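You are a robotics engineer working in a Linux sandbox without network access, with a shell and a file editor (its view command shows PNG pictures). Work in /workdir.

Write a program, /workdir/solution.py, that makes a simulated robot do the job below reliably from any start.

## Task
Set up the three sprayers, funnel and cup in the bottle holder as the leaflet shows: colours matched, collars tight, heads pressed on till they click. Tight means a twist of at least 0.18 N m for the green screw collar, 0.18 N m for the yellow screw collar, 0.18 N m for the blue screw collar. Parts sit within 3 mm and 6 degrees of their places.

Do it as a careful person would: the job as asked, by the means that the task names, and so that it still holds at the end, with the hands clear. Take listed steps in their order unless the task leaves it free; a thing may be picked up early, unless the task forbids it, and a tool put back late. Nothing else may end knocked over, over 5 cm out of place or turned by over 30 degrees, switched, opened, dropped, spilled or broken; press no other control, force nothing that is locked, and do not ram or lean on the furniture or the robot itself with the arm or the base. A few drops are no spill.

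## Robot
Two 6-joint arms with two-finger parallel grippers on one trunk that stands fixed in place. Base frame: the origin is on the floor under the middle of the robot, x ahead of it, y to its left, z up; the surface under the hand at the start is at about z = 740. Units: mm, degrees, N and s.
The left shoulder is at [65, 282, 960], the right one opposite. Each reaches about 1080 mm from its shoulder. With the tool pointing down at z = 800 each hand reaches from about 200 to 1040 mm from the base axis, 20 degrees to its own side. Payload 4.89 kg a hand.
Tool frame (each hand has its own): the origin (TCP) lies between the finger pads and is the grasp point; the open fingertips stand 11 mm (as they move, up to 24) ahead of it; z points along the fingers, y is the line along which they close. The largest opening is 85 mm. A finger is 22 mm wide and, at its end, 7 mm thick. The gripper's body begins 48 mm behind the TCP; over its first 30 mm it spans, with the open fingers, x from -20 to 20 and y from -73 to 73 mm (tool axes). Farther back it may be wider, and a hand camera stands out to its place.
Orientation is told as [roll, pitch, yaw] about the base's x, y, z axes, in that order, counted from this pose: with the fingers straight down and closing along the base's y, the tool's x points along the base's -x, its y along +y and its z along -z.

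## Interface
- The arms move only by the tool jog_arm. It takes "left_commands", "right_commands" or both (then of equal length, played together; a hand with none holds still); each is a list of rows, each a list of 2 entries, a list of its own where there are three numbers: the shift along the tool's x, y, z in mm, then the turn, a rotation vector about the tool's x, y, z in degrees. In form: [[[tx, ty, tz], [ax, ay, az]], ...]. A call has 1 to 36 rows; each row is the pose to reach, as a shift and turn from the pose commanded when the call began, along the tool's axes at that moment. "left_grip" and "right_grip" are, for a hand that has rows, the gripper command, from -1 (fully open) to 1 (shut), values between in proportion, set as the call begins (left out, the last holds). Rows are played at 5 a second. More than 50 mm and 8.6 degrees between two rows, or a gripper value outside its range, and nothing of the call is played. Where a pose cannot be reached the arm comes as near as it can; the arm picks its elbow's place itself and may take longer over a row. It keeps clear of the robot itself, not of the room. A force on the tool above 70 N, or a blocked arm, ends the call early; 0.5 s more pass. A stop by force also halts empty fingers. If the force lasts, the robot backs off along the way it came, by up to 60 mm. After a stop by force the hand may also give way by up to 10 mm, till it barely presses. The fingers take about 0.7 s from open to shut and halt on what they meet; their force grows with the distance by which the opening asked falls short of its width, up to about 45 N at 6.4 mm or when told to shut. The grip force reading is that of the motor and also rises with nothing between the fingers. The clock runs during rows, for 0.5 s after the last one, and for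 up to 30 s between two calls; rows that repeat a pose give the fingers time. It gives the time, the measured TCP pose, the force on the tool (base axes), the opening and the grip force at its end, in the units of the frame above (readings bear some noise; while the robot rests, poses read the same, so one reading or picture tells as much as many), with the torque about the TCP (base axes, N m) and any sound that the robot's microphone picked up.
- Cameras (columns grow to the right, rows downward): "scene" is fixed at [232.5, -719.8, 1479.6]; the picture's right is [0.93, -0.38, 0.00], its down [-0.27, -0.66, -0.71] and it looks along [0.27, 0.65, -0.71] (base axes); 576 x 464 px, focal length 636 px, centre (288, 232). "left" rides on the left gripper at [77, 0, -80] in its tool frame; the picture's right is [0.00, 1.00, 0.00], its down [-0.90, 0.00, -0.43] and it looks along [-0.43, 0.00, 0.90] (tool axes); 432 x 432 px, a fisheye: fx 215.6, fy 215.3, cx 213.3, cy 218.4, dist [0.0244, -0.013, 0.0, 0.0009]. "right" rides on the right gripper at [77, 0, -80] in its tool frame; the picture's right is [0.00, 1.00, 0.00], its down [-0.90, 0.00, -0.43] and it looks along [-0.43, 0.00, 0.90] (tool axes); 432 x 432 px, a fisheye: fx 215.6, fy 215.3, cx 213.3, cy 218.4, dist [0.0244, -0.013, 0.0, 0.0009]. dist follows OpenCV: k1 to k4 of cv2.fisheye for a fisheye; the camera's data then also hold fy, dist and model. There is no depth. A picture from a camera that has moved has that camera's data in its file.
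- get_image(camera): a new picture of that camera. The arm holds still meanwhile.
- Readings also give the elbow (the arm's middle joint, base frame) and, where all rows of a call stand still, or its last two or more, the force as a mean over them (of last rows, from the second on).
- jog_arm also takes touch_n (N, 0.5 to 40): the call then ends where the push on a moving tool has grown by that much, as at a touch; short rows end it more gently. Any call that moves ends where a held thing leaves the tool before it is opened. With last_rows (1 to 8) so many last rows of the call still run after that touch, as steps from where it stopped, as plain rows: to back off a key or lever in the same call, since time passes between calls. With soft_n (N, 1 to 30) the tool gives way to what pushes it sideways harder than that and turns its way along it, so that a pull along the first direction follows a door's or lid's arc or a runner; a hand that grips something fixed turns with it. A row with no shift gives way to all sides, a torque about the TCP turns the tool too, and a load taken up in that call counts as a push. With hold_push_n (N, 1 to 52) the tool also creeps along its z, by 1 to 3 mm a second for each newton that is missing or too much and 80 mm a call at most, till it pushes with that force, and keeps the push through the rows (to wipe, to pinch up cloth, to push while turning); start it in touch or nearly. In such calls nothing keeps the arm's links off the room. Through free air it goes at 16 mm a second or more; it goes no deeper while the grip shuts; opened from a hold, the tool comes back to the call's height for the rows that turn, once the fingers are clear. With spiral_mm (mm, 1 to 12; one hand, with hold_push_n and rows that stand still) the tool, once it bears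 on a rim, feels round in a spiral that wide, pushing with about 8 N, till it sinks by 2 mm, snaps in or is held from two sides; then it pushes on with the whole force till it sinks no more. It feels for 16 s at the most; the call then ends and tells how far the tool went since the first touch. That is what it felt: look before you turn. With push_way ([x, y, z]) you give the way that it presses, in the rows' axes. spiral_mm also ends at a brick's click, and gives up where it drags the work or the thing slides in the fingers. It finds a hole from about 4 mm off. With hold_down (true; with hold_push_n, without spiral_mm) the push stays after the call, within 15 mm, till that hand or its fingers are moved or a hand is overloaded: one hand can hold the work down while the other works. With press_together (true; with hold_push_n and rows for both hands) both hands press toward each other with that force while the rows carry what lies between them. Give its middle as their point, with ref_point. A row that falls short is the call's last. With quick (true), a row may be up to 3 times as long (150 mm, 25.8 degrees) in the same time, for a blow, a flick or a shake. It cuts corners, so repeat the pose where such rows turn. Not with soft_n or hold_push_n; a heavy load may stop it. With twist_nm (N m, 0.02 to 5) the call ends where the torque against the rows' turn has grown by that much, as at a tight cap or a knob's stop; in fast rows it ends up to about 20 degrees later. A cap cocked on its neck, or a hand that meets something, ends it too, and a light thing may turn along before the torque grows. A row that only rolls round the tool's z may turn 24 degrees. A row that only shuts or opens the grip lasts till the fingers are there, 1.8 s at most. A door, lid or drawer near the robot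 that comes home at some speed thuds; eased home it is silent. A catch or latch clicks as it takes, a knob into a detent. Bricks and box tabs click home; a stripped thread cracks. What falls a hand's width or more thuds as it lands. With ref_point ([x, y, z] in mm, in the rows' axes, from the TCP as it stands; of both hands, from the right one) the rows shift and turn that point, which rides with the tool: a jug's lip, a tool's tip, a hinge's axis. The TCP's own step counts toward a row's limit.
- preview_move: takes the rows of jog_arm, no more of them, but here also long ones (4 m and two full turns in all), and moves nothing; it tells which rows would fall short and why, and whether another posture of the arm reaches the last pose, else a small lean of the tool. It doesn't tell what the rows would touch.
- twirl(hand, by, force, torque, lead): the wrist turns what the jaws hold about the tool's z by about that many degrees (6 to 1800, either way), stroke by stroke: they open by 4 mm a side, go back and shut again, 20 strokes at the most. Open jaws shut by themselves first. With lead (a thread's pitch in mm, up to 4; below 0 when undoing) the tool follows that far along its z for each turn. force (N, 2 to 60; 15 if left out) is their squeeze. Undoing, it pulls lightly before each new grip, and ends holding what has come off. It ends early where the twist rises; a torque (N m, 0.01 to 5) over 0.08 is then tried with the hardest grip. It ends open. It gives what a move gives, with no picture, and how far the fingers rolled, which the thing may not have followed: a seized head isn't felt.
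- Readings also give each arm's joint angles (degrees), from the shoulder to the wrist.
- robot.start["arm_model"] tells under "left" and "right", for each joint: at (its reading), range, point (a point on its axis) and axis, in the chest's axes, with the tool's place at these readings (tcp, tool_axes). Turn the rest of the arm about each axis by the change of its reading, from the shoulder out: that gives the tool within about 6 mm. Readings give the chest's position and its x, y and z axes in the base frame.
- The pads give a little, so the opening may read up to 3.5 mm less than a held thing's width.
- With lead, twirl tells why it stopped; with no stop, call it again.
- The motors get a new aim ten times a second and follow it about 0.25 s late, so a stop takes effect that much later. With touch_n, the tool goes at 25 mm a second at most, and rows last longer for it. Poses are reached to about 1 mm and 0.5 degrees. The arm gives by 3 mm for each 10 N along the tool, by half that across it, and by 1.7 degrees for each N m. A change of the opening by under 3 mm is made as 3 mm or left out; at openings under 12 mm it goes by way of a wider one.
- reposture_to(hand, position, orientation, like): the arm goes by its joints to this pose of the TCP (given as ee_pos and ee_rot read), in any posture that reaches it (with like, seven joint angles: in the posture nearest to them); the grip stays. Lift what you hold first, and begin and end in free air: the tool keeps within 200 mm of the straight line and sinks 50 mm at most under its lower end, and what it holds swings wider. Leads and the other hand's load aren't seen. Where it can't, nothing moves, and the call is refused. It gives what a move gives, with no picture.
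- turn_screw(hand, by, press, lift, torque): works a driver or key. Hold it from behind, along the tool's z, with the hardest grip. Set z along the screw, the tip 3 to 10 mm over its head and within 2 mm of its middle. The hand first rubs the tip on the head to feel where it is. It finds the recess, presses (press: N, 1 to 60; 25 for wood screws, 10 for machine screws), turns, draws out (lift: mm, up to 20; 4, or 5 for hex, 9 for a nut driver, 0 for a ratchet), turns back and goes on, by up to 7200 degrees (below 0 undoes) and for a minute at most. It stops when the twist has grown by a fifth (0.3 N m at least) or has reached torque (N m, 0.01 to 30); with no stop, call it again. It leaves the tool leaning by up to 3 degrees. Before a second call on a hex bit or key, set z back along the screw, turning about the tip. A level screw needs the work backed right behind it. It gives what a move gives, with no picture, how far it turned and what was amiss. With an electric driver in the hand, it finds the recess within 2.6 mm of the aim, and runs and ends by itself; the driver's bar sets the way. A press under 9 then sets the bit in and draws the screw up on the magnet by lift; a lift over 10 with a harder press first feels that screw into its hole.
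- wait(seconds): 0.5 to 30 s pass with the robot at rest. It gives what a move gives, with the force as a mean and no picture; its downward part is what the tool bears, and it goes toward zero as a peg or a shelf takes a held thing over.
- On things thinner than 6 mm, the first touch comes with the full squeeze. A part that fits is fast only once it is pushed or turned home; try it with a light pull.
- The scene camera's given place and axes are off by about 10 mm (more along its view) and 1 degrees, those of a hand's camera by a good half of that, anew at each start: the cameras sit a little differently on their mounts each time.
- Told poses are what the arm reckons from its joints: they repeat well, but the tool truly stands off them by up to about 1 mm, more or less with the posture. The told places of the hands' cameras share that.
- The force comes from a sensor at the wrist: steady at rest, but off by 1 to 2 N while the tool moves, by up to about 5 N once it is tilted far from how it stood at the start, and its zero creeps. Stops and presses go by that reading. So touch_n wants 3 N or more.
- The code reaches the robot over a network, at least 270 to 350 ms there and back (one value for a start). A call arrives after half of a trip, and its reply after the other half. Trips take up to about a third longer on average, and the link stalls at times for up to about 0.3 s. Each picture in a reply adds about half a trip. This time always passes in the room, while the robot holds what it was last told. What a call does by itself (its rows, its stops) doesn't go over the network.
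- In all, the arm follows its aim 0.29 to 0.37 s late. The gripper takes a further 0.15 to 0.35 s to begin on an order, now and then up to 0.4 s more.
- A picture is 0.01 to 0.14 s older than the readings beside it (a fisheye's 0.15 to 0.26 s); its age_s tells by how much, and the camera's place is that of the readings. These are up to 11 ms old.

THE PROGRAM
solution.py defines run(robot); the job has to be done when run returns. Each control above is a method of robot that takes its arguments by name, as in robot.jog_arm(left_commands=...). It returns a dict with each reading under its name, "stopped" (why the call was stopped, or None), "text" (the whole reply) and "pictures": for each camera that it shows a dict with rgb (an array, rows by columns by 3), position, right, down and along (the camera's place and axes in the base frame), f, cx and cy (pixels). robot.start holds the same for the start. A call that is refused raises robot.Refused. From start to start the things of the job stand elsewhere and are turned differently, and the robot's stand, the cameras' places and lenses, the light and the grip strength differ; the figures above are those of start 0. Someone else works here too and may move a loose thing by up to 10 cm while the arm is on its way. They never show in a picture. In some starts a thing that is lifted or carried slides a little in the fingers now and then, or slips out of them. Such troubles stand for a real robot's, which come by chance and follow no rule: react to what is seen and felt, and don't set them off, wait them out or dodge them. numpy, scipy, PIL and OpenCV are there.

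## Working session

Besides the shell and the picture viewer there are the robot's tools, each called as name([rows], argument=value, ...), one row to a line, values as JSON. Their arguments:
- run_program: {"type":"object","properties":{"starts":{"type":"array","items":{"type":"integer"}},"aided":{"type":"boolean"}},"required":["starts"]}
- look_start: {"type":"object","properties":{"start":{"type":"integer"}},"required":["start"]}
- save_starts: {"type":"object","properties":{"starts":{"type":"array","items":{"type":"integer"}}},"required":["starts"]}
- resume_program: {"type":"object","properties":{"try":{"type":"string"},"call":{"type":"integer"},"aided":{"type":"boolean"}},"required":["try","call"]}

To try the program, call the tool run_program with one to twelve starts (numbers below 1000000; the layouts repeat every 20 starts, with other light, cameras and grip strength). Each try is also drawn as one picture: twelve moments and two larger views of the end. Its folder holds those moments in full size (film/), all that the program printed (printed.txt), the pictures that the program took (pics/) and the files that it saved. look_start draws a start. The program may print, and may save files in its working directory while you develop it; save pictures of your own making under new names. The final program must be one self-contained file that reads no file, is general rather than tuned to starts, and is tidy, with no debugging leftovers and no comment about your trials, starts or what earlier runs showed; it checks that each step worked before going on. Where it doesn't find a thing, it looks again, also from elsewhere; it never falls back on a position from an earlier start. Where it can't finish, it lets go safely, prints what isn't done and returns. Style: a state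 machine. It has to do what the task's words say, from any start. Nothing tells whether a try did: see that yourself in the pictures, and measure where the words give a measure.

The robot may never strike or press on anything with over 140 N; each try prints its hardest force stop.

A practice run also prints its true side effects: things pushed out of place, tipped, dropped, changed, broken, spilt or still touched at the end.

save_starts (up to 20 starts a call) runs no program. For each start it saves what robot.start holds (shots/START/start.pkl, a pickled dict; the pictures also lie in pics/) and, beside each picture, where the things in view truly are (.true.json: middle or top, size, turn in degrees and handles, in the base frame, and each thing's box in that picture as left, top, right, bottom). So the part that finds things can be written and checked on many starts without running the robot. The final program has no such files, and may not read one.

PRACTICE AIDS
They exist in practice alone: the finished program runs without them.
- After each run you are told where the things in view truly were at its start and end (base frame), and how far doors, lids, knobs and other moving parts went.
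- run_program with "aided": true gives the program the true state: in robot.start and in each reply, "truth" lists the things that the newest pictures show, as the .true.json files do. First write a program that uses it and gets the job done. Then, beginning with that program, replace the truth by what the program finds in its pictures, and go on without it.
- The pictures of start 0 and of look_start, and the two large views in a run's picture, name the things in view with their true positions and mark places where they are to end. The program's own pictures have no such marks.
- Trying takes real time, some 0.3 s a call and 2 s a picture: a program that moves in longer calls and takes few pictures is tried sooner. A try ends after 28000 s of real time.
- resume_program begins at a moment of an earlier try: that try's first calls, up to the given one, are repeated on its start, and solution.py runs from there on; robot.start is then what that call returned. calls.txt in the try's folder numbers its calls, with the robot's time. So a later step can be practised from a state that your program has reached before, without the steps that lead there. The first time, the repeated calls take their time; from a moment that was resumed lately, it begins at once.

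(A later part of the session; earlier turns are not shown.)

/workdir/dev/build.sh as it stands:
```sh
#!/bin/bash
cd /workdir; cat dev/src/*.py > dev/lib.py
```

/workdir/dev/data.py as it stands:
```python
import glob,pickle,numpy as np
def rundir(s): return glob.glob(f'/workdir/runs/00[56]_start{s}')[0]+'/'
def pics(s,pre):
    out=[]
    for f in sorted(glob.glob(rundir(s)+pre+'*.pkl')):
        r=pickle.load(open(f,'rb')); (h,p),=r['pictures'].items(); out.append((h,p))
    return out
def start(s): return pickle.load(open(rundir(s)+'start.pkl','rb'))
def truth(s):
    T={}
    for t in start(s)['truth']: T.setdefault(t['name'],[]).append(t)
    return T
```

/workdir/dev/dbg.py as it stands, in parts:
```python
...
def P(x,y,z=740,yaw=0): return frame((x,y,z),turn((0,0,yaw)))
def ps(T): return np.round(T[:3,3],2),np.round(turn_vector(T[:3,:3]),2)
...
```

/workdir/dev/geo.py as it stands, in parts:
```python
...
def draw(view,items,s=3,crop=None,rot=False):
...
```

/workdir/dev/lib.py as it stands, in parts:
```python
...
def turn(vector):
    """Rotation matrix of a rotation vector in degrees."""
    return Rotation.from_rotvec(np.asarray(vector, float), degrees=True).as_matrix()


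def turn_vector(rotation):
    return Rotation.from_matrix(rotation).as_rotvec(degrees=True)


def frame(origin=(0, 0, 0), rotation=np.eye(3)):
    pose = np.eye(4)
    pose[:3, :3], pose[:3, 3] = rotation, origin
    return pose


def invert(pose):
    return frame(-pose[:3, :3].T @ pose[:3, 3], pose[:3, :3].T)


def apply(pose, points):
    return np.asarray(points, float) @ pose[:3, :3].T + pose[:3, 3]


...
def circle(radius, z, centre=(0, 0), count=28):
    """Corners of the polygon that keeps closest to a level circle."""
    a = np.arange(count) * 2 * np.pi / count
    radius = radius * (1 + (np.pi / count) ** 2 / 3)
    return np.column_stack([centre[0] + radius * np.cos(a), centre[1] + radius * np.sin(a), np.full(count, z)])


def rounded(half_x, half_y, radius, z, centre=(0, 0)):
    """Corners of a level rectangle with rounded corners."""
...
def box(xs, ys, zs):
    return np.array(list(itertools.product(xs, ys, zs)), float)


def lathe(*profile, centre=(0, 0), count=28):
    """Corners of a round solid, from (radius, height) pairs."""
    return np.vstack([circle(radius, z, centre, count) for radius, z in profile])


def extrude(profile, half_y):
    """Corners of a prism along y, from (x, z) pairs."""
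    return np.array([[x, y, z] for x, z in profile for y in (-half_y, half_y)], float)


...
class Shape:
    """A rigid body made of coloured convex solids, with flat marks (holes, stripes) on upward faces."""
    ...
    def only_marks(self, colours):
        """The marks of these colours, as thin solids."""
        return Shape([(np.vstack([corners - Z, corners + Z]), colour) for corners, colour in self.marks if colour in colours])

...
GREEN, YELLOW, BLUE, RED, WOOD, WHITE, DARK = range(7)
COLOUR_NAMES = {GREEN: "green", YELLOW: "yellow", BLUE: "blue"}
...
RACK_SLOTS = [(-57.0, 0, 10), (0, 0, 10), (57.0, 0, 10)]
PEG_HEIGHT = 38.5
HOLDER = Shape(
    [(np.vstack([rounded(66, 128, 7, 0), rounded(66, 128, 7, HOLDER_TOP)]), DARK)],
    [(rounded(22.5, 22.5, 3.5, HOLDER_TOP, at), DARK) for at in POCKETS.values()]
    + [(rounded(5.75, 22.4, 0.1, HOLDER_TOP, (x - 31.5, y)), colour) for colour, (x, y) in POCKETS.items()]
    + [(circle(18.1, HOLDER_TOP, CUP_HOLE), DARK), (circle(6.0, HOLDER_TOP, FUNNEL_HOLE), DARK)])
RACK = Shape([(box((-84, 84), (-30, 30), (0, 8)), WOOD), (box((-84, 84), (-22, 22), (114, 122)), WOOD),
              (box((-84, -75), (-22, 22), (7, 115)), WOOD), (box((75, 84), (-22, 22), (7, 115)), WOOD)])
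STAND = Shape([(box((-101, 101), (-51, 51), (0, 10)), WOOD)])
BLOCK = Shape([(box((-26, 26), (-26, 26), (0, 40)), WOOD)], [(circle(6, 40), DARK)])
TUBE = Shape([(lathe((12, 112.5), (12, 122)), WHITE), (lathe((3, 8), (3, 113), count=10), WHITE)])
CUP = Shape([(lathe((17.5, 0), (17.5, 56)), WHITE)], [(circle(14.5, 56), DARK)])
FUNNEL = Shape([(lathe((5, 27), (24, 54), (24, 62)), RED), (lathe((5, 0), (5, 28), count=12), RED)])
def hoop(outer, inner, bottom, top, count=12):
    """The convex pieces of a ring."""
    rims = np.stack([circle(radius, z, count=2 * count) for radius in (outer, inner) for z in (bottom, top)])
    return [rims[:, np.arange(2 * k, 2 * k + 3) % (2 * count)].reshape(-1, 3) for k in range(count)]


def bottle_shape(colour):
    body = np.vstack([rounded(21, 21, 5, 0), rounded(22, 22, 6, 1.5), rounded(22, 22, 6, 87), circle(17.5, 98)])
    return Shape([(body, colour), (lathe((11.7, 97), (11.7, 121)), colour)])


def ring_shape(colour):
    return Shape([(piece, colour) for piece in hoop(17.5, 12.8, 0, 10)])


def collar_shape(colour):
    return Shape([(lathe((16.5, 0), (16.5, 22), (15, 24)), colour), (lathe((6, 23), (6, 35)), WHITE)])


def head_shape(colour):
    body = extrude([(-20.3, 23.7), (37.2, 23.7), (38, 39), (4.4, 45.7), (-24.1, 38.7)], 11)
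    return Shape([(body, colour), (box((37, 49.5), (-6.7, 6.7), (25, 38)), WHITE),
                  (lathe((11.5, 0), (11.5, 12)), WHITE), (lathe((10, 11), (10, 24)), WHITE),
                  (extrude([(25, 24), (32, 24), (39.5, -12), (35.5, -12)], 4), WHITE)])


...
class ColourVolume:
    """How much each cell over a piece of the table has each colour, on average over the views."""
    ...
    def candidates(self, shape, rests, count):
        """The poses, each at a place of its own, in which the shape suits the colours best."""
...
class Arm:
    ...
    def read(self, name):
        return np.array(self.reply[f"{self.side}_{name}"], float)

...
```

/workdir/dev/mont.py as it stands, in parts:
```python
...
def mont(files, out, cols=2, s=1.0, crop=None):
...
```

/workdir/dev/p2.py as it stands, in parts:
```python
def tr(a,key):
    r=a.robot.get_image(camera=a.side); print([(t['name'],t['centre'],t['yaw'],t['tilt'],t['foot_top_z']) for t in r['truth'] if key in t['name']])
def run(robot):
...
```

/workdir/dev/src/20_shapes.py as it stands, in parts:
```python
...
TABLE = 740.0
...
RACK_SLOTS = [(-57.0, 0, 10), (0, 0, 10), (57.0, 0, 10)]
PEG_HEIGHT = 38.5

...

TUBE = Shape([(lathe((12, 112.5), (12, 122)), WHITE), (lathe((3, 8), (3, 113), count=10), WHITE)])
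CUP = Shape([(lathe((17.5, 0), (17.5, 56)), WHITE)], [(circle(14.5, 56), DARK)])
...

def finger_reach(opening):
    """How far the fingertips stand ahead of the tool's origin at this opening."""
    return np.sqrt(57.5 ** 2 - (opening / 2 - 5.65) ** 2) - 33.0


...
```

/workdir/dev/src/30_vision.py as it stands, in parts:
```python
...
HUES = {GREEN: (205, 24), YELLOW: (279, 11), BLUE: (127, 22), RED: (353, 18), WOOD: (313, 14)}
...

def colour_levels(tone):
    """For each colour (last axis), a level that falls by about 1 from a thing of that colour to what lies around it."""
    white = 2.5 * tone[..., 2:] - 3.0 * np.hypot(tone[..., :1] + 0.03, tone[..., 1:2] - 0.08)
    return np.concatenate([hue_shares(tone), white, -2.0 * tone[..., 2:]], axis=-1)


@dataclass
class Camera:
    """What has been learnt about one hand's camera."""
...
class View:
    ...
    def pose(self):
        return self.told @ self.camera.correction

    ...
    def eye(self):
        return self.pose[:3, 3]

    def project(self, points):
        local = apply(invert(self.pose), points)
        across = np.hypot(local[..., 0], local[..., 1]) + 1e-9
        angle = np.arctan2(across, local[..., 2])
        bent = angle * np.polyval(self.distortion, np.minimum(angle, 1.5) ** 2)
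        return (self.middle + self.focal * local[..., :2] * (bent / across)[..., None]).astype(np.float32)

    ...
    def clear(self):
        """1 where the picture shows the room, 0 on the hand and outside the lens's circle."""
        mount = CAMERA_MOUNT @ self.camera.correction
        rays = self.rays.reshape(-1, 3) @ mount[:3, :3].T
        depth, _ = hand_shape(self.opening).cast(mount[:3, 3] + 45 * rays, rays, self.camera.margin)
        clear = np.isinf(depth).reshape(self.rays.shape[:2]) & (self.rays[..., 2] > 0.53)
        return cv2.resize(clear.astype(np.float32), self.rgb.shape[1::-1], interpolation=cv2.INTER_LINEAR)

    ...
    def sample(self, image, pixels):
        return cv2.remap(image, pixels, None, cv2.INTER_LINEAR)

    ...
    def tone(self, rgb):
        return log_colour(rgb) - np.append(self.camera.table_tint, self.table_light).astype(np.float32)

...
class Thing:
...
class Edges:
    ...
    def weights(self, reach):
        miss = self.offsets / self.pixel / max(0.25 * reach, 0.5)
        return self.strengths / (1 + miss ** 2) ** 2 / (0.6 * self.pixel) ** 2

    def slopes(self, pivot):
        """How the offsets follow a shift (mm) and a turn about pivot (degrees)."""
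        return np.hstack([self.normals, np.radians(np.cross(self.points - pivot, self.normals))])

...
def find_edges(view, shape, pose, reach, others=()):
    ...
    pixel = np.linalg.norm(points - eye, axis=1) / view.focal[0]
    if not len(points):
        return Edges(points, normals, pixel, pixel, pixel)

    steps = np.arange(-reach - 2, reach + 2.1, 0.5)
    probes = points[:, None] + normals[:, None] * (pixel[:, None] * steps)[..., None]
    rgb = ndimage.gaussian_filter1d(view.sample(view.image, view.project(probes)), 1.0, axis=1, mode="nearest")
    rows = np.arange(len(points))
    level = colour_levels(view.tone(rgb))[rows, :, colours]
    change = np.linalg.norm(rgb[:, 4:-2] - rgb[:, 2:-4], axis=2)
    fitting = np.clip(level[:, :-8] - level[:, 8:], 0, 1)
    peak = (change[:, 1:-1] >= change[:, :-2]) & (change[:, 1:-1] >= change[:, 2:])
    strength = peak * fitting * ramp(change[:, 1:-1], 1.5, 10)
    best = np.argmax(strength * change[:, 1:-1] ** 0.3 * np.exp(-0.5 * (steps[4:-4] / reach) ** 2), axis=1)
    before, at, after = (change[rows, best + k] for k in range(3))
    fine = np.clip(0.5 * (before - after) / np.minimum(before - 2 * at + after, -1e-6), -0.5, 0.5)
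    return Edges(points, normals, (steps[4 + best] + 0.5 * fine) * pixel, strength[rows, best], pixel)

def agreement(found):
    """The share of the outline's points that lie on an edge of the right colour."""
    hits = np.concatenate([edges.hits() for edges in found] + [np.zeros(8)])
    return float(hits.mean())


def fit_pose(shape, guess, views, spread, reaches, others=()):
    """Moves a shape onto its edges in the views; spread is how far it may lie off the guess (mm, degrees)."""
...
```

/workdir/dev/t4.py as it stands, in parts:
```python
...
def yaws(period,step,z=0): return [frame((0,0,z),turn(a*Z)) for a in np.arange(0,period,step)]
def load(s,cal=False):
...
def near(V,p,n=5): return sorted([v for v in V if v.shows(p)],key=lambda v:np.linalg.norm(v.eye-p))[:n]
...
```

```bash
cd /workdir; cat > dev/t6.py <<'EOF'
import sys,time; sys.path.insert(0,'/workdir/dev')
from t4 import *
CN=COLOUR_NAMES
def kinds():
    K=[('rack',RACK,RACK,yaws(180,7.5),10),('stand',STAND,STAND,yaws(180,7.5),10),('block',BLOCK,BLOCK,yaws(90,15),10)]
    K+=[(CN[c]+' bottle',s,s,yaws(90,15),10) for c in CN for s in [bottle_shape(c)]]
    K+=[(CN[c]+' spray head',s,s,yaws(360,15,PEG_HEIGHT),10) for c in CN for s in [head_shape(c)]]
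    K+=[('small red funnel',FUNNEL,FUNNEL,yaws(1,1),.01),('dosing cup',CUP,CUP.only_marks([DARK]),yaws(1,1),.01)]
    K+=[(CN[c]+' screw collar',s,s,yaws(1,1),.01) for c in CN for s in [collar_shape(c)]]
    K+=[(CN[c]+' neck ring',s,s,yaws(1,1),.01) for c in CN for s in [ring_shape(c)]]
    return K
if __name__=='__main__':
  K=kinds()
  for s in map(int,sys.argv[1:]):
    t=time.time(); cams,SV,CV,H=load(s,True); V=SV+CV; vol=ColourVolume(V,(250,-620),(1060,620)); t1=time.time(); TR=data.truth(s)
    known=[Thing('holder',HOLDER,H)]; out=[]
    for name,sh,sign,rests,sy in K:
        R=[]
        for g in vol.candidates(sign,rests,5):
            c=apply(g,sh.centre)
            T,E=fit_pose(sh,g,near(V,c,5),(8,8,1.5,.3,.3,sy),(6,3,2),known); R.append((agreement(E),T))
        order=sorted(range(len(R)),key=lambda i:-R[i][0]); q,T=R[order[0]]; known.append(Thing(name,sh,T))
        e=np.nan
        if name in TR: e=np.linalg.norm((apply(T,sh.centre)-TR[name][0]['centre'])[:2])
        q2=R[order[1]][0] if len(R)>1 else 0
        out.append(f"{name.split()[0][0]}{name.split()[-1][:3]} {q:.2f}/{q2:.2f}"+(f" #{order[0]}" if order[0] else '')+(f" ERR{e:.1f}" if e>2 else ''))
    for sl in RACK_SLOTS:
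        g=known[1].pose@frame(sl); T,E=fit_pose(TUBE,g,near(V,apply(g,TUBE.centre),5),(2,2,.5,.3,.3,.01),(4,2),known)
        e=min(np.linalg.norm(T[:2,3]-np.array(t['centre'][:2])) for t in TR['dip tube']); out.append(f"tube {agreement(E):.2f}"+(f" ERR{e:.1f}" if e>2 else '')); known.append(Thing('tube',TUBE,T))
    pickle.dump([(k.name,k.pose) for k in known],open(f'dev/cache/things{s}.pkl','wb'))
    print(s,round(time.time()-t),'s',' | '.join(out),flush=True)
EOF
export OMP_NUM_THREADS=1 OPENBLAS_NUM_THREADS=1; (python3 dev/t6.py $(seq 20 29) > v/a.txt 2>&1 & python3 dev/t6.py $(seq 30 39) > v/b.txt 2>&1; wait); cat v/a.txt v/b.txt | sed 's/0\././g; s/ | /|/g'
```

```text
20 15 s rrac .88/.41|ssta .71/.13|bblo .54/.26|gbot .51/.11|ybot .91/.06|bbot .67/.13 ERR2.0|ghea .47/.09 ERR9.7|yhea .44/.16 ERR9.2|bhea .59/.13|sfun .87/.24|dcup .57/.21|gcol .89/.48|ycol .70/.53 #1|bcol .92/.52|grin .93/.69|yrin .91/.76|brin .93/.90 #1 ERR84.6|tube .57|tube .71|tube .71 ERR2.2
21 17 s rrac .87/.44|ssta .72/.24|bblo .59/.23|gbot .71/.15|ybot .74/.11 #1|bbot .72/.09 ERR2.9|ghea .52/.20 ERR9.0|yhea .43/.20 ERR9.0|bhea .53/.14|sfun .80/.22|dcup .87/.23|gcol .97/.54|ycol .92/.52|bcol .93/.52|grin .93/.86 #1 ERR208.5|yrin .85/.82|brin .95/.86 #1 ERR204.8|tube .69|tube .72|tube .68
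22 17 s rrac .86/.47|ssta .64/.22|bblo .68/.21|gbot .71/.11|ybot .84/.15|bbot .32/.11 ERR2.2|ghea .50/.16 ERR1.5|yhea .36/.13 ERR13.4|bhea .54/.28|sfun .93/.23|dcup .82/.23|gcol .94/.59|ycol .80/.48|bcol .93/.53|grin .92/.89 #1 ERR168.5|yrin .85/.63|brin .89/.79|tube .62|tube .77|tube .81
23 18 s rrac .85/.43|ssta .70/.09|bblo .64/.18|gbot .55/.07|ybot .78/.09 #1|bbot .75/.11|ghea .49/.18 ERR9.5|yhea .25/.17 ERR13.5|bhea .42/.12|sfun .81/.21|dcup .72/.21|gcol .94/.62|ycol .92/.61|bcol .86/.55|grin .86/.78|yrin .80/.75|brin .91/.82 #1 ERR113.2|tube .57|tube .66|tube .69
24 16 s rrac .90/.49|ssta .68/.27|bblo .63/.48|gbot .65/.08|ybot .82/.10|bbot .60/.10|ghea .54/.14 ERR9.5|yhea .32/.16 ERR12.5|bhea .57/.18|sfun .91/.22|dcup .69/.23|gcol .94/.65|ycol .93/.46|bcol .95/.54|grin .88/.79 #1 ERR312.9|yrin .95/.84 #1 ERR169.5|brin .95/.91|tube .59|tube .69|tube .64
25 16 s rrac .87/.22|ssta .64/.32|bblo .72/.34|gbot .68/.10|ybot .82/.15|bbot .26/.13|ghea .53/.20 ERR1.9|yhea .53/.17 ERR1.4|bhea .56/.18|sfun .89/.14|dcup .54/.22|gcol .90/.44|ycol .83/.14|bcol .93/.49|grin .88/.79 ERR324.5|yrin .91/.58 #1|brin .89/.86|tube .64|tube .72|tube .80
26 16 s rrac .88/.40|ssta .68/.26|bblo .68/.35|gbot .48/.12|ybot .81/.14|bbot .58/.10|ghea .47/.13 ERR9.7|yhea .42/.20 ERR1.5|bhea .52/.12|sfun .85/.16|dcup .82/.17|gcol .91/.26|ycol .73/.54|bcol .92/.51|grin .89/.87 #1|yrin .81/.64|brin .92/.90 #1 ERR276.5|tube .70|tube .72|tube .57
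27 16 s rrac .82/.41|ssta .73/.38|bblo .64/.48|gbot .50/.08|ybot .54/.06|bbot .69/.16 ERR2.6|ghea .53/.11 ERR1.5|yhea .40/.17 ERR1.3|bhea .51/.19|sfun .88/.13|dcup .64/.23|gcol .91/.53|ycol .89/.64|bcol .84/.48|grin .80/.78|yrin .83/.82|brin .88/.81|tube .59|tube .48|tube .57
28 16 s rrac .85/.41|ssta .63/.20|bblo .68/.20|gbot .61/.14|ybot .43/.06 ERR2.2|bbot .37/.23 ERR2.3|ghea .47/.29 ERR11.2|yhea .50/.16 ERR1.4|bhea .55/.13|sfun .91/.16|dcup .57/.18|gcol .89/.54|ycol .88/.46|bcol .92/.64|grin .89/.85|yrin .71/.61|brin .93/.80|tube .55|tube .68|tube .74
29 17 s rrac .83/.41|ssta .69/.66|bblo .31/.18|gbot .48/.08|ybot .49/.08 #2|bbot .60/.11|ghea .55/.16 ERR8.9|yhea .48/.13 ERR9.4|bhea .59/.26|sfun .89/.17|dcup .61/.19|gcol .89/.49|ycol .62/.62 #1 ERR2.1|bcol .91/.48|grin .92/.86 #1 ERR364.8|yrin .82/.50|brin .95/.77|tube .56|tube .69|tube .81
30 18 s rrac .88/.45|ssta .71/.25|bblo .57/.26|gbot .63/.11|ybot .73/.10|bbot .77/.14|ghea .54/.16 ERR1.4|yhea .84/.47 #1|bhea .86/.50 #1|sfun .85/.23|dcup .70/.18|gcol .94/.62|ycol .90/.45|bcol .85/.70|grin .93/.90|yrin .82/.77 #1 ERR17.6|brin .91/.71|tube .49|tube .60|tube .80
31 18 s rrac .89/.41|ssta .52/.19|bblo .52/.33|gbot .61/.13|ybot .74/.08|bbot .14/.05 ERR3.2|ghea .53/.17 ERR8.7|yhea .46/.15 ERR1.9|bhea .55/.09|sfun .90/.19|dcup .72/.22 #1|gcol .90/.45|ycol .89/.45|bcol .87/.49 #1|grin .88/.74 #1 ERR611.5|yrin .83/.83|brin .87/.61|tube .44|tube .63|tube .78
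32 18 s rrac .78/.18|ssta .73/.28|bblo .55/.30|gbot .67/.08|ybot .78/.16|bbot .45/.20 ERR2.2|ghea .52/.12 ERR11.0|yhea .46/.18 ERR11.3|bhea .58/.20|sfun .74/.19|dcup .92/.22|gcol .94/.58|ycol .95/.50|bcol .94/.58|grin .95/.93|yrin .93/.82 #1 ERR393.1|brin .93/.90|tube .65|tube .70|tube .72
33 17 s rrac .85/.43|ssta .74/.51|bblo .72/.37|gbot .65/.14|ybot .73/.09|bbot .45/.17|ghea .56/.12 ERR9.4|yhea .59/.11 ERR9.7|bhea .60/.13|sfun .88/.16 ERR2.2|dcup .79/.19|gcol .88/.75|ycol .84/.53|bcol .93/.51|grin .92/.86 #1 ERR263.5|yrin .87/.56|brin .94/.89 #1 ERR145.7|tube .74|tube .68|tube .63
34 17 s rrac .92/.45|ssta .70/.28|bblo .55/.23|gbot .44/.25|ybot .82/.07 #1|bbot .63/.09|ghea .57/.13 ERR9.9|yhea .48/.21 ERR11.4|bhea .58/.17|sfun .96/.20|dcup .60/.21|gcol .87/.56|ycol .90/.40|bcol .90/.51|grin .83/.64|yrin .92/.78 ERR255.4|brin .92/.90|tube .70|tube .74|tube .86
35 18 s rrac .90/.48|ssta .70/.25|bblo .57/.19|gbot .61/.15|ybot .64/.11|bbot .72/.15 #1|ghea .52/.11 ERR1.1|yhea .49/.17 ERR9.8|bhea .60/.21|sfun .90/.21|dcup .91/.18|gcol .89/.51|ycol .89/.62|bcol .94/.65|grin .94/.93|yrin .90/.83 #1 ERR286.6|brin .97/.87|tube .80|tube .66|tube .58
36 16 s rrac .86/.44|ssta .62/.13|bblo .71/.23|gbot .49/.15 ERR3.8|ybot .86/.08|bbot .65/.18|ghea .57/.19 ERR1.8|yhea .42/.15 ERR12.0|bhea .53/.14|sfun .91/.14|dcup .44/.20|gcol .91/.54|ycol .88/.53|bcol .94/.50|grin .95/.91 #1 ERR23.3|yrin .89/.83 #1 ERR259.0|brin .92/.86|tube .55|tube .77|tube .78
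37 16 s rrac .85/.46|ssta .73/.26|bblo .61/.31|gbot .57/.10 ERR2.4|ybot .80/.16|bbot .41/.22|ghea .44/.17 ERR9.5|yhea .47/.18 ERR1.0|bhea .56/.10|sfun .85/.22|dcup .56/.18|gcol .89/.65 #1|ycol .91/.68|bcol .94/.49|grin .95/.59|yrin .86/.70|brin .86/.83|tube .70|tube .59|tube .56
38 18 s rrac .84/.46|ssta .63/.26|bblo .74/.20|gbot .73/.13|ybot .78/.10|bbot .43/.07|ghea .58/.16 ERR1.5|yhea .43/.21 ERR1.9|bhea .57/.10|sfun .82/.25|dcup .81/.24|gcol .91/.66|ycol .94/.52|bcol .92/.48|grin .85/.77 #1 ERR391.8|yrin .90/.76 #1 ERR10.3|brin .94/.93|tube .64|tube .79|tube .80
39 18 s rrac .80/.44|ssta .61/.20|bblo .63/.43|gbot .61/.20|ybot .59/.11|bbot .78/.06 ERR5.1|ghea .51/.09 ERR11.5|yhea .45/.17 ERR12.0|bhea .56/.11|sfun .73/.19|dcup .70/.18|gcol .89/.38|ycol .92/.51|bcol .90/.50|grin .90/.72 #1 ERR366.4|yrin .86/.71 #1 ERR251.9|brin .83/.73|tube .65|tube .76|tube .79
```

```bash
cd /workdir; cat > dev/t7.py <<'EOF'
import sys,time; sys.path.insert(0,'/workdir/dev')
from t6 import *
ims=[]
for s,name,c in [(31,'blue bottle',BLUE),(39,'blue bottle',BLUE),(36,'green bottle',GREEN),(28,'yellow bottle',YELLOW)]:
    cams,SV,CV,H=load(s,True); V=SV+CV; t=data.truth(s)[name][0]; sh=bottle_shape(c); g=P(*t['centre'][:2],740,t['yaw'])
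    print(t['centre'],t['yaw'],ps(dict(pickle.load(open(f'dev/cache/things{s}.pkl','rb')))[name]))
    VV=near(V,apply(g,sh.centre),4); T,E=fit_pose(sh,g,VV,(8,8,.1,.01,.01,10),(3,2)); print(ps(T),agreement(E))
    ims+=[draw(v,[e],s=4,crop=420) for v,e in zip(VV,E)]
mont(ims,'v/m.png',4)
EOF
python3 dev/t7.py
```

```text
[414.0, 278.0, 800.0] -140.0 (array([411.71, 275.93, 739.86]), array([ 0.08, -0.  , -1.02]))
(array([414.2, 277.6, 740. ]), array([  -0.  ,   -0.  , -141.75])) 0.45257803141455555
[671.0, 189.0, 800.0] -16.0 (array([671.1 , 193.75, 737.14]), array([-0.36,  0.1 , 75.18]))
(array([670.85, 190.72, 739.99]), array([ -0.  ,  -0.  , -14.28])) 0.6740656900951878
[797.0, -48.0, 800.0] -110.0 (array([801.21, -46.48, 738.61]), array([ 0.33, -0.52, -4.04]))
(array([797.63, -47.69, 740.02]), array([   0.  ,    0.  , -109.95])) 0.5734308905316703
[787.0, 187.0, 800.0] 17.0 (array([788.43, 188.47, 741.84]), array([-0.14,  0.08,  3.98]))
(array([787.6 , 188.11, 740.  ]), array([-0.  , -0.  , 19.39])) 0.5327628161411904
```

View /workdir/v/m.png

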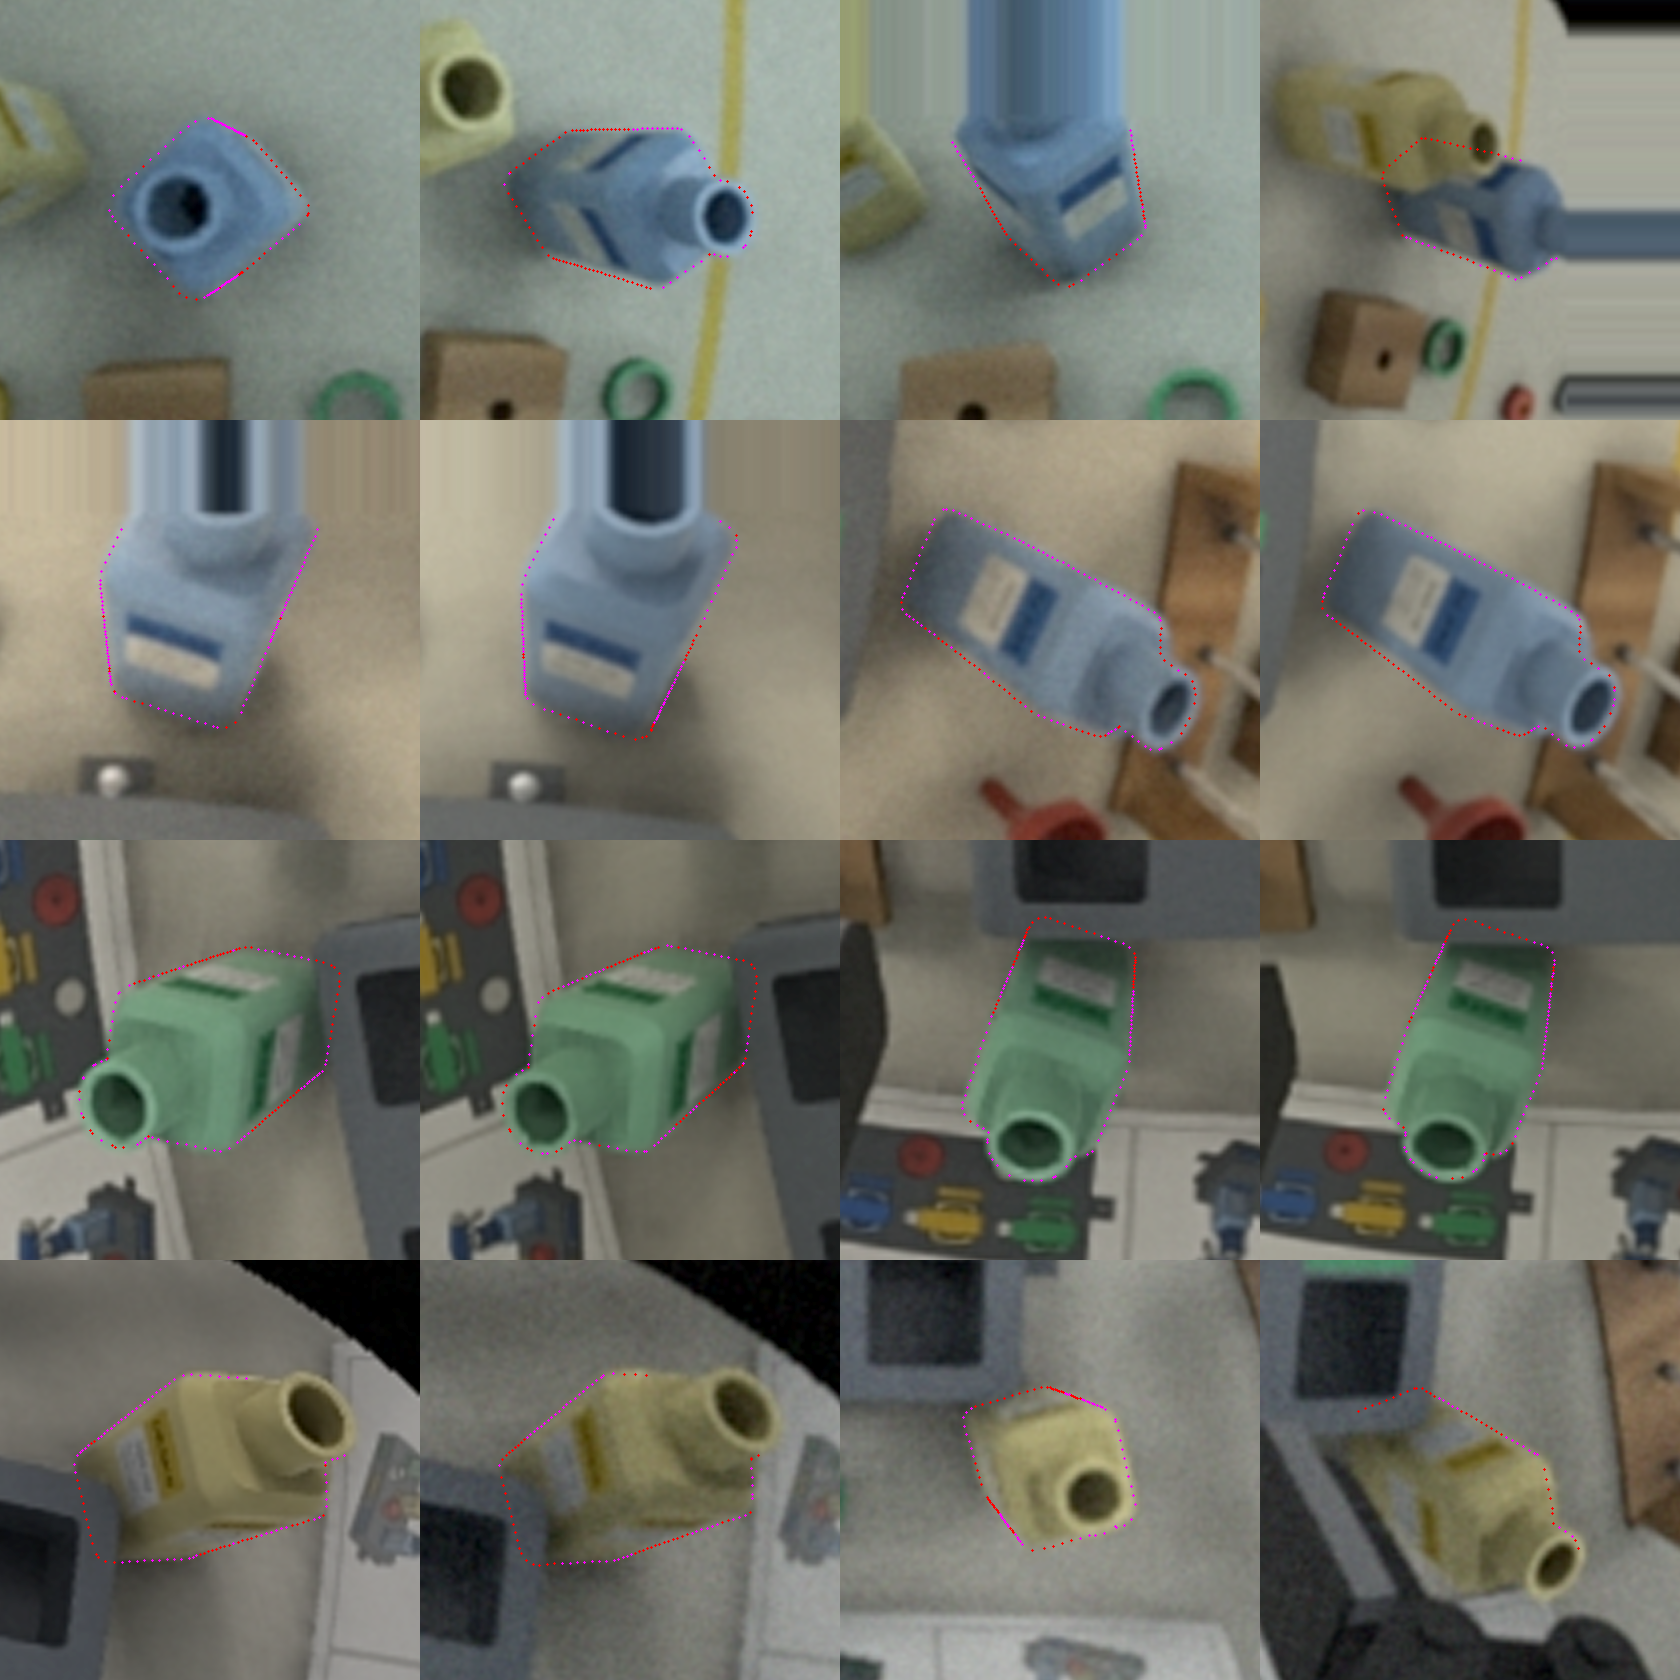

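```bash
cd /workdir; python3 - <<'EOF'
s=open('/workdir/dev/src/30_vision.py').read()
old=s[s.index("def colour_levels"):s.index("@dataclass\nclass Camera")]
s=s.replace(old,'''def colour_level(tone, colour):
    """A level that falls by 1 or more from a thing of this colour to what lies around it."""
    if colour == DARK:
        return -2.0 * tone[..., 2]
    if colour == WHITE:
        return 2.5 * tone[..., 2] - 3.0 * np.hypot(tone[..., 0] + 0.03, tone[..., 1] - 0.08)
    along, across = np.moveaxis(tone[..., :2] @ turn(HUES[colour][0] * Z)[:2, :2], -1, 0)
    return np.clip(6.0 * (along - np.abs(across)), -1.0, None)


''')
s=s.replace('''    level = colour_levels(view.tone(rgb))[rows, :, colours]
''','''    level = np.zeros(rgb.shape[:2])
    for colour in set(colours):
        level[colours == colour] = colour_level(view.tone(rgb[colours == colour]), colour)
''')
open('/workdir/dev/src/30_vision.py','w').write(s)
EOF
bash dev/build.sh
cat > dev/shapefit.py <<'EOF'
import sys,time; sys.path.insert(0,'/workdir/dev')
from t6 import *
def shapefit(make,p0,inst,names,iters=4,sig=1.5):
    # inst: list of dict(colour,pose,views,spread,others)
    p=np.array(p0,float)
    for it in range(iters):
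        A=np.eye(len(p))/sig**2*20; b=-A@(p-np.array(p0)); Q=[]
        S={c:make(p,c) for c in {i['colour'] for i in inst}}; c0=list(S)[0]
        pert=[make(p+.1*e,c0) for e in np.eye(len(p))]
        pieces=lambda sh: sh.corners+[m for m,_ in sh.marks]
        for i in inst:
            sh=S[i['colour']]; T,E=fit_pose(sh,i['pose'],i['views'],i['spread'],(3,2,2) if it==0 else (2,2),i['others']); i['fit']=T; Q.append(agreement(E))
            if it: i['pose']=T
            E=[e for e in E if len(e.points)]
            if not E: continue
            pts=apply(invert(T),np.vstack([e.points for e in E])); n=np.vstack([e.normals for e in E])@T[:3,:3]
            off=np.concatenate([e.offsets for e in E]); w=np.concatenate([e.weights(3)*e.pixel**2 for e in E]); Jp=np.vstack([e.slopes(T[:3,3]) for e in E])
            sup=lambda sh: np.array([(n@c.T).max(1) for c in pieces(sh)])
            s0=sup(sh); d=np.abs(s0-(pts*n).sum(1))+np.array([np.maximum(np.maximum(c.min(0)-pts,pts-c.max(0)),0).sum(1) for c in pieces(sh)]); k=d.argmin(0); r=np.arange(len(k))
            J=np.array([(sup(q)[k,r]-s0[k,r])/.1 for q in pert]).T
            M=Jp.T@(Jp*w[:,None])+np.diag(1/np.square(i['spread'])); C=J.T@(Jp*w[:,None])
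            A+=J.T@(J*w[:,None])-C@np.linalg.solve(M,C.T); b+=J.T@(w*off)-C@np.linalg.solve(M,Jp.T@(w*off))
        p+=np.linalg.solve(A,b); print(round(np.mean(Q),3),dict(zip(names,p.round(2).tolist())),flush=True)
    return p
def instances(key,spread,starts=range(20,40),z=740,usetruth=True,nv=6):
    out=[]
    for s in starts:
        cams,SV,CV,H=load(s,True); V=SV+CV; TR=data.truth(s); K={k[0]:k[1] for k in kinds()}; K['holder']=HOLDER
        th=[Thing(n,K[n],T) for n,T in pickle.load(open(f'dev/cache/things{s}.pkl','rb')) if n in K and 'ring' not in n]
        for name,ts in TR.items():
            if key not in name: continue
            for t in ts:
                c={'green':GREEN,'yellow':YELLOW,'blue':BLUE}.get(name.split()[0],0); g=P(*t['centre'][:2],t['foot_top_z'][0],t['yaw'])
                if key=='head': g=P(*t['centre'][:2],740+PEG_HEIGHT,t['yaw'])@P(-12.3,0,0)@frame((0,0,0),turn((0,-1.2,0)))
                out.append(dict(colour=c,pose=g,truth=g,views=near(V,g[:3,3]+[0,0,t['size'][2]/2],nv),spread=spread,others=[k for k in th if k.name!=name],s=s))
    return out
def report(inst):
    e=np.array([i['fit'][:3,3]-i['truth'][:3,3] for i in inst]); a=np.array([turn_vector(i['truth'][:3,:3].T@i['fit'][:3,:3]) for i in inst])
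    print('err mean',e.mean(0),'sd',e.std(0),'max',np.abs(e).max(0),'rot',a.mean(0),a.std(0))
FL=(3,3,.02,.01,.01,.01)
if __name__=='__main__':
  for key in sys.argv[1:]:
    print(key)
    if key=='bottle':
        def make(p,c): return Shape([(np.vstack([rounded(p[0]-p[1],p[0]-p[1],p[2]-1,0),rounded(p[0],p[0],p[2],2),rounded(p[0],p[0],p[2],p[3]),rounded(p[4],p[4],p[5],p[6])]),c),(lathe((p[7],97),(p[7],p[8])),c)],[(circle(p[9],p[8]),DARK)])
        I=instances(key,(3,3,.02,.01,.01,3),range(20,32)); shapefit(make,[22,1,8,87,17,9,98,11.7,121,9],I,'half chamfer rc zs half2 rc2 z2 rneck top hole'.split())
    if key=='ring':
        def make(p,c): return Shape([(q,c) for q in hoop(p[0],p[1],p[2],p[3])])
        I=instances(key,FL,range(20,30)); shapefit(make,[17.5,12.8,0,10],I,'ro ri z0 z1'.split(),3)
    if key=='collar':
        def make(p,c): return Shape([(lathe((p[0],p[7]),(p[1],p[2]),(p[3],p[4])),c),(lathe((p[5],23),(p[5],p[6])),WHITE)])
        I=instances(key,FL,range(20,32)); shapefit(make,[16.5,16.5,22,15,24,6,35,0],I,'r0 r1 z1 r2 z2 rs top z0'.split(),3)
    if key=='funnel':
        def make(p,c): return Shape([(lathe((p[0],p[1]),(p[2],p[3]),(p[2],p[4])),RED),(lathe((p[5],p[6]),(p[0],p[1]+1),count=12),RED)])
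        I=instances(key,(3,3,.02,1,1,.01)); shapefit(make,[5,27,24,54,62,5,0],I,'r z R z1 z2 r0 z0'.split(),3)
    if key=='cup':
        def make(p,c): return Shape([(lathe((p[0],0),(p[1],p[2])),WHITE)],[(circle(p[3],p[2]),DARK)])
        I=instances(key,FL); shapefit(make,[17.5,17.5,56,14.5],I,'r0 r1 top ri'.split(),3)
    if key=='tube':
        def make(p,c): return Shape([(lathe((p[0],p[1]),(p[0],p[2])),WHITE),(lathe((p[3],8),(p[3],113),count=10),WHITE)])
        I=instances(key,(3,3,.02,.3,.3,.01),range(20,32)); shapefit(make,[12,112.5,122,3],I,'R z0 z1 r'.split(),3)
    if key=='head':
        def make(p,c): return Shape([(extrude(p[:10].reshape(5,2),p[10]),c),(box((37,p[11]),(-p[12],p[12]),(p[13],p[14])),WHITE),(lathe((p[15],p[16]),(p[15],12)),WHITE),(lathe((10,11),(10,24)),WHITE),(extrude([(25,24),(32,24),(39.5,-12),(35.5,-12)],4),WHITE)])
        I=instances(key,(3,3,.02,.3,.3,3)); shapefit(make,[-20.3,23.7,37.2,23.7,38,39,4.4,45.7,-24.1,38.7,11,49.5,6.7,25,38,11.5,0],I,'x0 z0 x1 z1 x2 z2 x3 z3 x4 z4 hw nx ny nz0 nz1 rs zs'.split(),3)
    report(I)
EOF
export OMP_NUM_THREADS=1 OPENBLAS_NUM_THREADS=1; (python3 dev/shapefit.py bottle ring cup tube > v/a.txt 2>&1 & python3 dev/shapefit.py collar funnel head > v/b.txt 2>&1; wait); cat v/a.txt v/b.txt | sed "s/'//g"
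```

```text
bottle
0.822 {half: 21.94, chamfer: 1.12, rc: 8.36, zs: 87.41, half2: 16.87, rc2: 8.61, z2: 98.69, rneck: 12.01, top: 120.96, hole: 8.76}
0.828 {half: 21.9, chamfer: 1.25, rc: 8.56, zs: 87.68, half2: 17.01, rc2: 8.48, z2: 98.72, rneck: 12.17, top: 120.98, hole: 8.66}
0.839 {half: 21.89, chamfer: 1.36, rc: 8.67, zs: 87.82, half2: 17.09, rc2: 8.31, z2: 98.74, rneck: 12.25, top: 121.0, hole: 8.62}
0.842 {half: 21.89, chamfer: 1.53, rc: 8.75, zs: 87.89, half2: 17.17, rc2: 8.32, z2: 98.71, rneck: 12.29, top: 121.0, hole: 8.6}
err mean [-0.13 -0.01  0.  ] sd [0.41 0.46 0.01] max [1.01 1.14 0.01] rot [-0.    0.    0.14] [0.   0.   0.96]
ring
0.863 {ro: 17.54, ri: 12.72, z0: 0.43, z1: 9.48}
0.858 {ro: 17.57, ri: 12.67, z0: 0.61, z1: 9.17}
0.864 {ro: 17.6, ri: 12.64, z0: 0.7, z1: 9.01}
err mean [-0.1  -0.11  0.  ] sd [0.46 0.59 0.  ] max [0.94 1.31 0.01] rot [-0.  0. -0.] [0. 0. 0.]
cup
0.668 {r0: 17.35, r1: 17.71, top: 56.09, ri: 14.29}
0.672 {r0: 17.31, r1: 17.78, top: 56.12, ri: 14.23}
0.676 {r0: 17.3, r1: 17.81, top: 56.15, ri: 14.21}
err mean [-0.18 -0.01  0.  ] sd [0.51 0.51 0.  ] max [1.27 0.98 0.01] rot [-0. -0.  0.] [0. 0. 0.]
tube
0.614 {R: 11.57, z0: 112.36, z1: 121.93, r: 3.07}
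0.634 {R: 11.43, z0: 112.38, z1: 121.91, r: 3.11}
0.641 {R: 11.37, z0: 112.42, z1: 121.93, r: 3.11}
err mean [-0.34  0.25 -0.  ] sd [0.5  0.46 0.  ] max [1.14 1.04 0.  ] rot [ 0.05  0.12 -0.  ] [0.16 0.13 0.  ]
collar
0.909 {r0: 16.51, r1: 16.49, z1: 22.36, r2: 15.41, z2: 24.08, rs: 5.75, top: 34.44, z0: 0.65}
0.909 {r0: 16.5, r1: 16.5, z1: 22.31, r2: 15.79, z2: 23.97, rs: 5.64, top: 34.34, z0: 0.84}
0.92 {r0: 16.48, r1: 16.53, z1: 22.04, r2: 15.73, z2: 24.27, rs: 5.59, top: 34.38, z0: 0.85}
err mean [-0.14 -0.18  0.  ] sd [0.46 0.61 0.  ] max [0.82 1.45 0.01] rot [ 0.  0. -0.] [0. 0. 0.]
funnel
0.85 {r: 5.17, z: 27.27, R: 23.51, z1: 52.72, z2: 61.67, r0: 5.24, z0: 0.8}
0.911 {r: 5.15, z: 27.19, R: 23.18, z1: 51.83, z2: 61.66, r0: 5.45, z0: 1.33}
0.936 {r: 5.02, z: 27.32, R: 23.03, z1: 51.39, z2: 61.74, r0: 5.65, z0: 1.71}
err mean [-0.1   0.07 -0.  ] sd [0.68 0.69 0.  ] max [1.74 1.82 0.01] rot [-0.04 -0.08  0.  ] [0.43 0.44 0.  ]
head
0.806 {x0: -20.46, z0: 24.19, x1: 36.67, z1: 24.27, x2: 38.22, z2: 38.85, x3: 4.17, z3: 45.71, x4: -24.23, z4: 38.91, hw: 10.74, nx: 49.41, ny: 6.45, nz0: 24.97, nz1: 37.85, rs: 11.66, zs: 2.34}
0.809 {x0: -20.54, z0: 24.33, x1: 36.35, z1: 24.54, x2: 38.3, z2: 38.82, x3: 4.11, z3: 45.73, x4: -24.27, z4: 39.09, hw: 10.63, nx: 49.37, ny: 6.35, nz0: 24.93, nz1: 37.86, rs: 11.74, zs: 3.02}
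0.846 {x0: -20.47, z0: 24.28, x1: 36.12, z1: 24.71, x2: 38.39, z2: 38.71, x3: 4.36, z3: 45.77, x4: -24.29, z4: 39.22, hw: 10.59, nx: 49.33, ny: 6.31, nz0: 24.97, nz1: 37.85, rs: 11.76, zs: 3.09}
err mean [-0.22 -1.14  0.  ] sd [0.65 0.63 0.  ] max [2.02 2.28 0.01] rot [ 0.01  0.08 -0.13] [0.22 0.19 0.28]
```

```bash
cd /workdir; python3 - <<'EOF'
s=open('/workdir/dev/src/20_shapes.py').read()
a=s.index("TUBE = Shape"); b=s.index("def finger_reach")
s=s[:a]+'''TUBE = Shape([(lathe((11.6, 112.5), (11.6, 122)), WHITE), (lathe((3.1, 8), (3.1, 113), count=10), WHITE)])
CUP = Shape([(lathe((17.4, 0), (17.7, 56)), WHITE)], [(circle(14.3, 56), DARK)])
FUNNEL = Shape([(lathe((5, 27.3), (22.8, 51), (23.4, 61.7)), RED), (lathe((5.4, 1), (5.2, 28), count=12), RED)])


def hoop(outer, inner, bottom, top, count=12):
    """The convex pieces of a ring."""
    rims = np.stack([circle(radius, z, count=2 * count) for radius in (outer, inner) for z in (bottom, top)])
    return [rims[:, np.arange(2 * k, 2 * k + 3) % (2 * count)].reshape(-1, 3) for k in range(count)]


def bottle_shape(colour):
    body = np.vstack([rounded(20.4, 20.4, 7.8, 0), rounded(21.9, 21.9, 8.8, 2), rounded(21.9, 21.9, 8.8, 88),
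                      rounded(17.2, 17.2, 8.3, 98.7)])
    return Shape([(body, colour), (lathe((12.3, 97), (12.3, 121)), colour)], [(circle(8.6, 121), DARK)])


def ring_shape(colour):
    return Shape([(piece, colour) for piece in hoop(17.6, 12.65, 0.6, 9.3)])


def collar_shape(colour):
    return Shape([(lathe((16.5, 0.7), (16.5, 22.2), (15.7, 24.2)), colour), (lathe((5.6, 23), (5.6, 34.5)), WHITE)])


def head_shape(colour):
    body = extrude([(-20.5, 21.3), (36.2, 21.5), (38.4, 35.7), (4.3, 42.8), (-24.3, 36.2)], 10.6)
    return Shape([(body, colour), (box((37, 49.4), (-6.3, 6.3), (22, 34.9)), WHITE),
                  (lathe((11.7, 0), (11.7, 9)), WHITE), (lathe((10, 8), (10, 22)), WHITE),
                  (extrude([(25, 22), (32, 22), (39.5, -15), (35.5, -15)], 4), WHITE)])


'''+s[b:]
s=s.replace("PEG_HEIGHT = 38.5","PEG_HEIGHT = 41.5")
open('/workdir/dev/src/20_shapes.py','w').write(s)
EOF
bash dev/build.sh
cat > dev/t8.py <<'EOF'
import sys,time; sys.path.insert(0,'/workdir/dev')
from t6 import *
def bare(v):
    tone=v.tone(cv2.GaussianBlur(v.image,(0,0),1.5)); l=tone[...,2]
    g=np.hypot(*np.gradient(l))
    m=(np.hypot(tone[...,0],tone[...,1])<0.06)&(g<0.025)&(l>-1.0)&(v.clear()==1)
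    return cv2.erode(m.astype(np.uint8),np.ones((3,3))).astype(np.float32)
ims=[]
for s in (20,23,29):
    cams,SV,CV,H=load(s,True); V=SV+CV
    xs=np.arange(1100,250,-3.); ys=np.arange(650,-650,-3.); cells=np.stack(np.meshgrid(xs,ys,[TABLE],indexing='ij'),-1)[:,:,0]
    B=[bare(v) for v in V]; C=[v.clear() for v in V]
    n=sum(v.sample(b,v.project(cells)) for v,b in zip(V,B)); c=sum(v.sample(b,v.project(cells)) for v,b in zip(V,C))
    col=sum(v.sample(v.image*b[...,None],v.project(cells)) for v,b in zip(V,C))/(c[...,None]+1e-3)
    occ=n<1.5; h=np.zeros(occ.shape)
    for z in range(10,280,10):
        occ&=sum(v.sample(b,v.project(cells+z*Z)) for v,b in zip(V,B))<1.5; h+=10*occ
    ims+=[np.clip(col[...,::-1]*1.3,0,255).astype(np.uint8),cv2.cvtColor((255*n/(c+.01)).astype(np.uint8),cv2.COLOR_GRAY2BGR),cv2.applyColorMap(np.clip(h,0,255).astype(np.uint8),cv2.COLORMAP_JET)*(n<1.5)[...,None]]
mont(ims,'v/m.png',3,1.3)
EOF
python3 dev/t8.py
```

```text
(no output)
```

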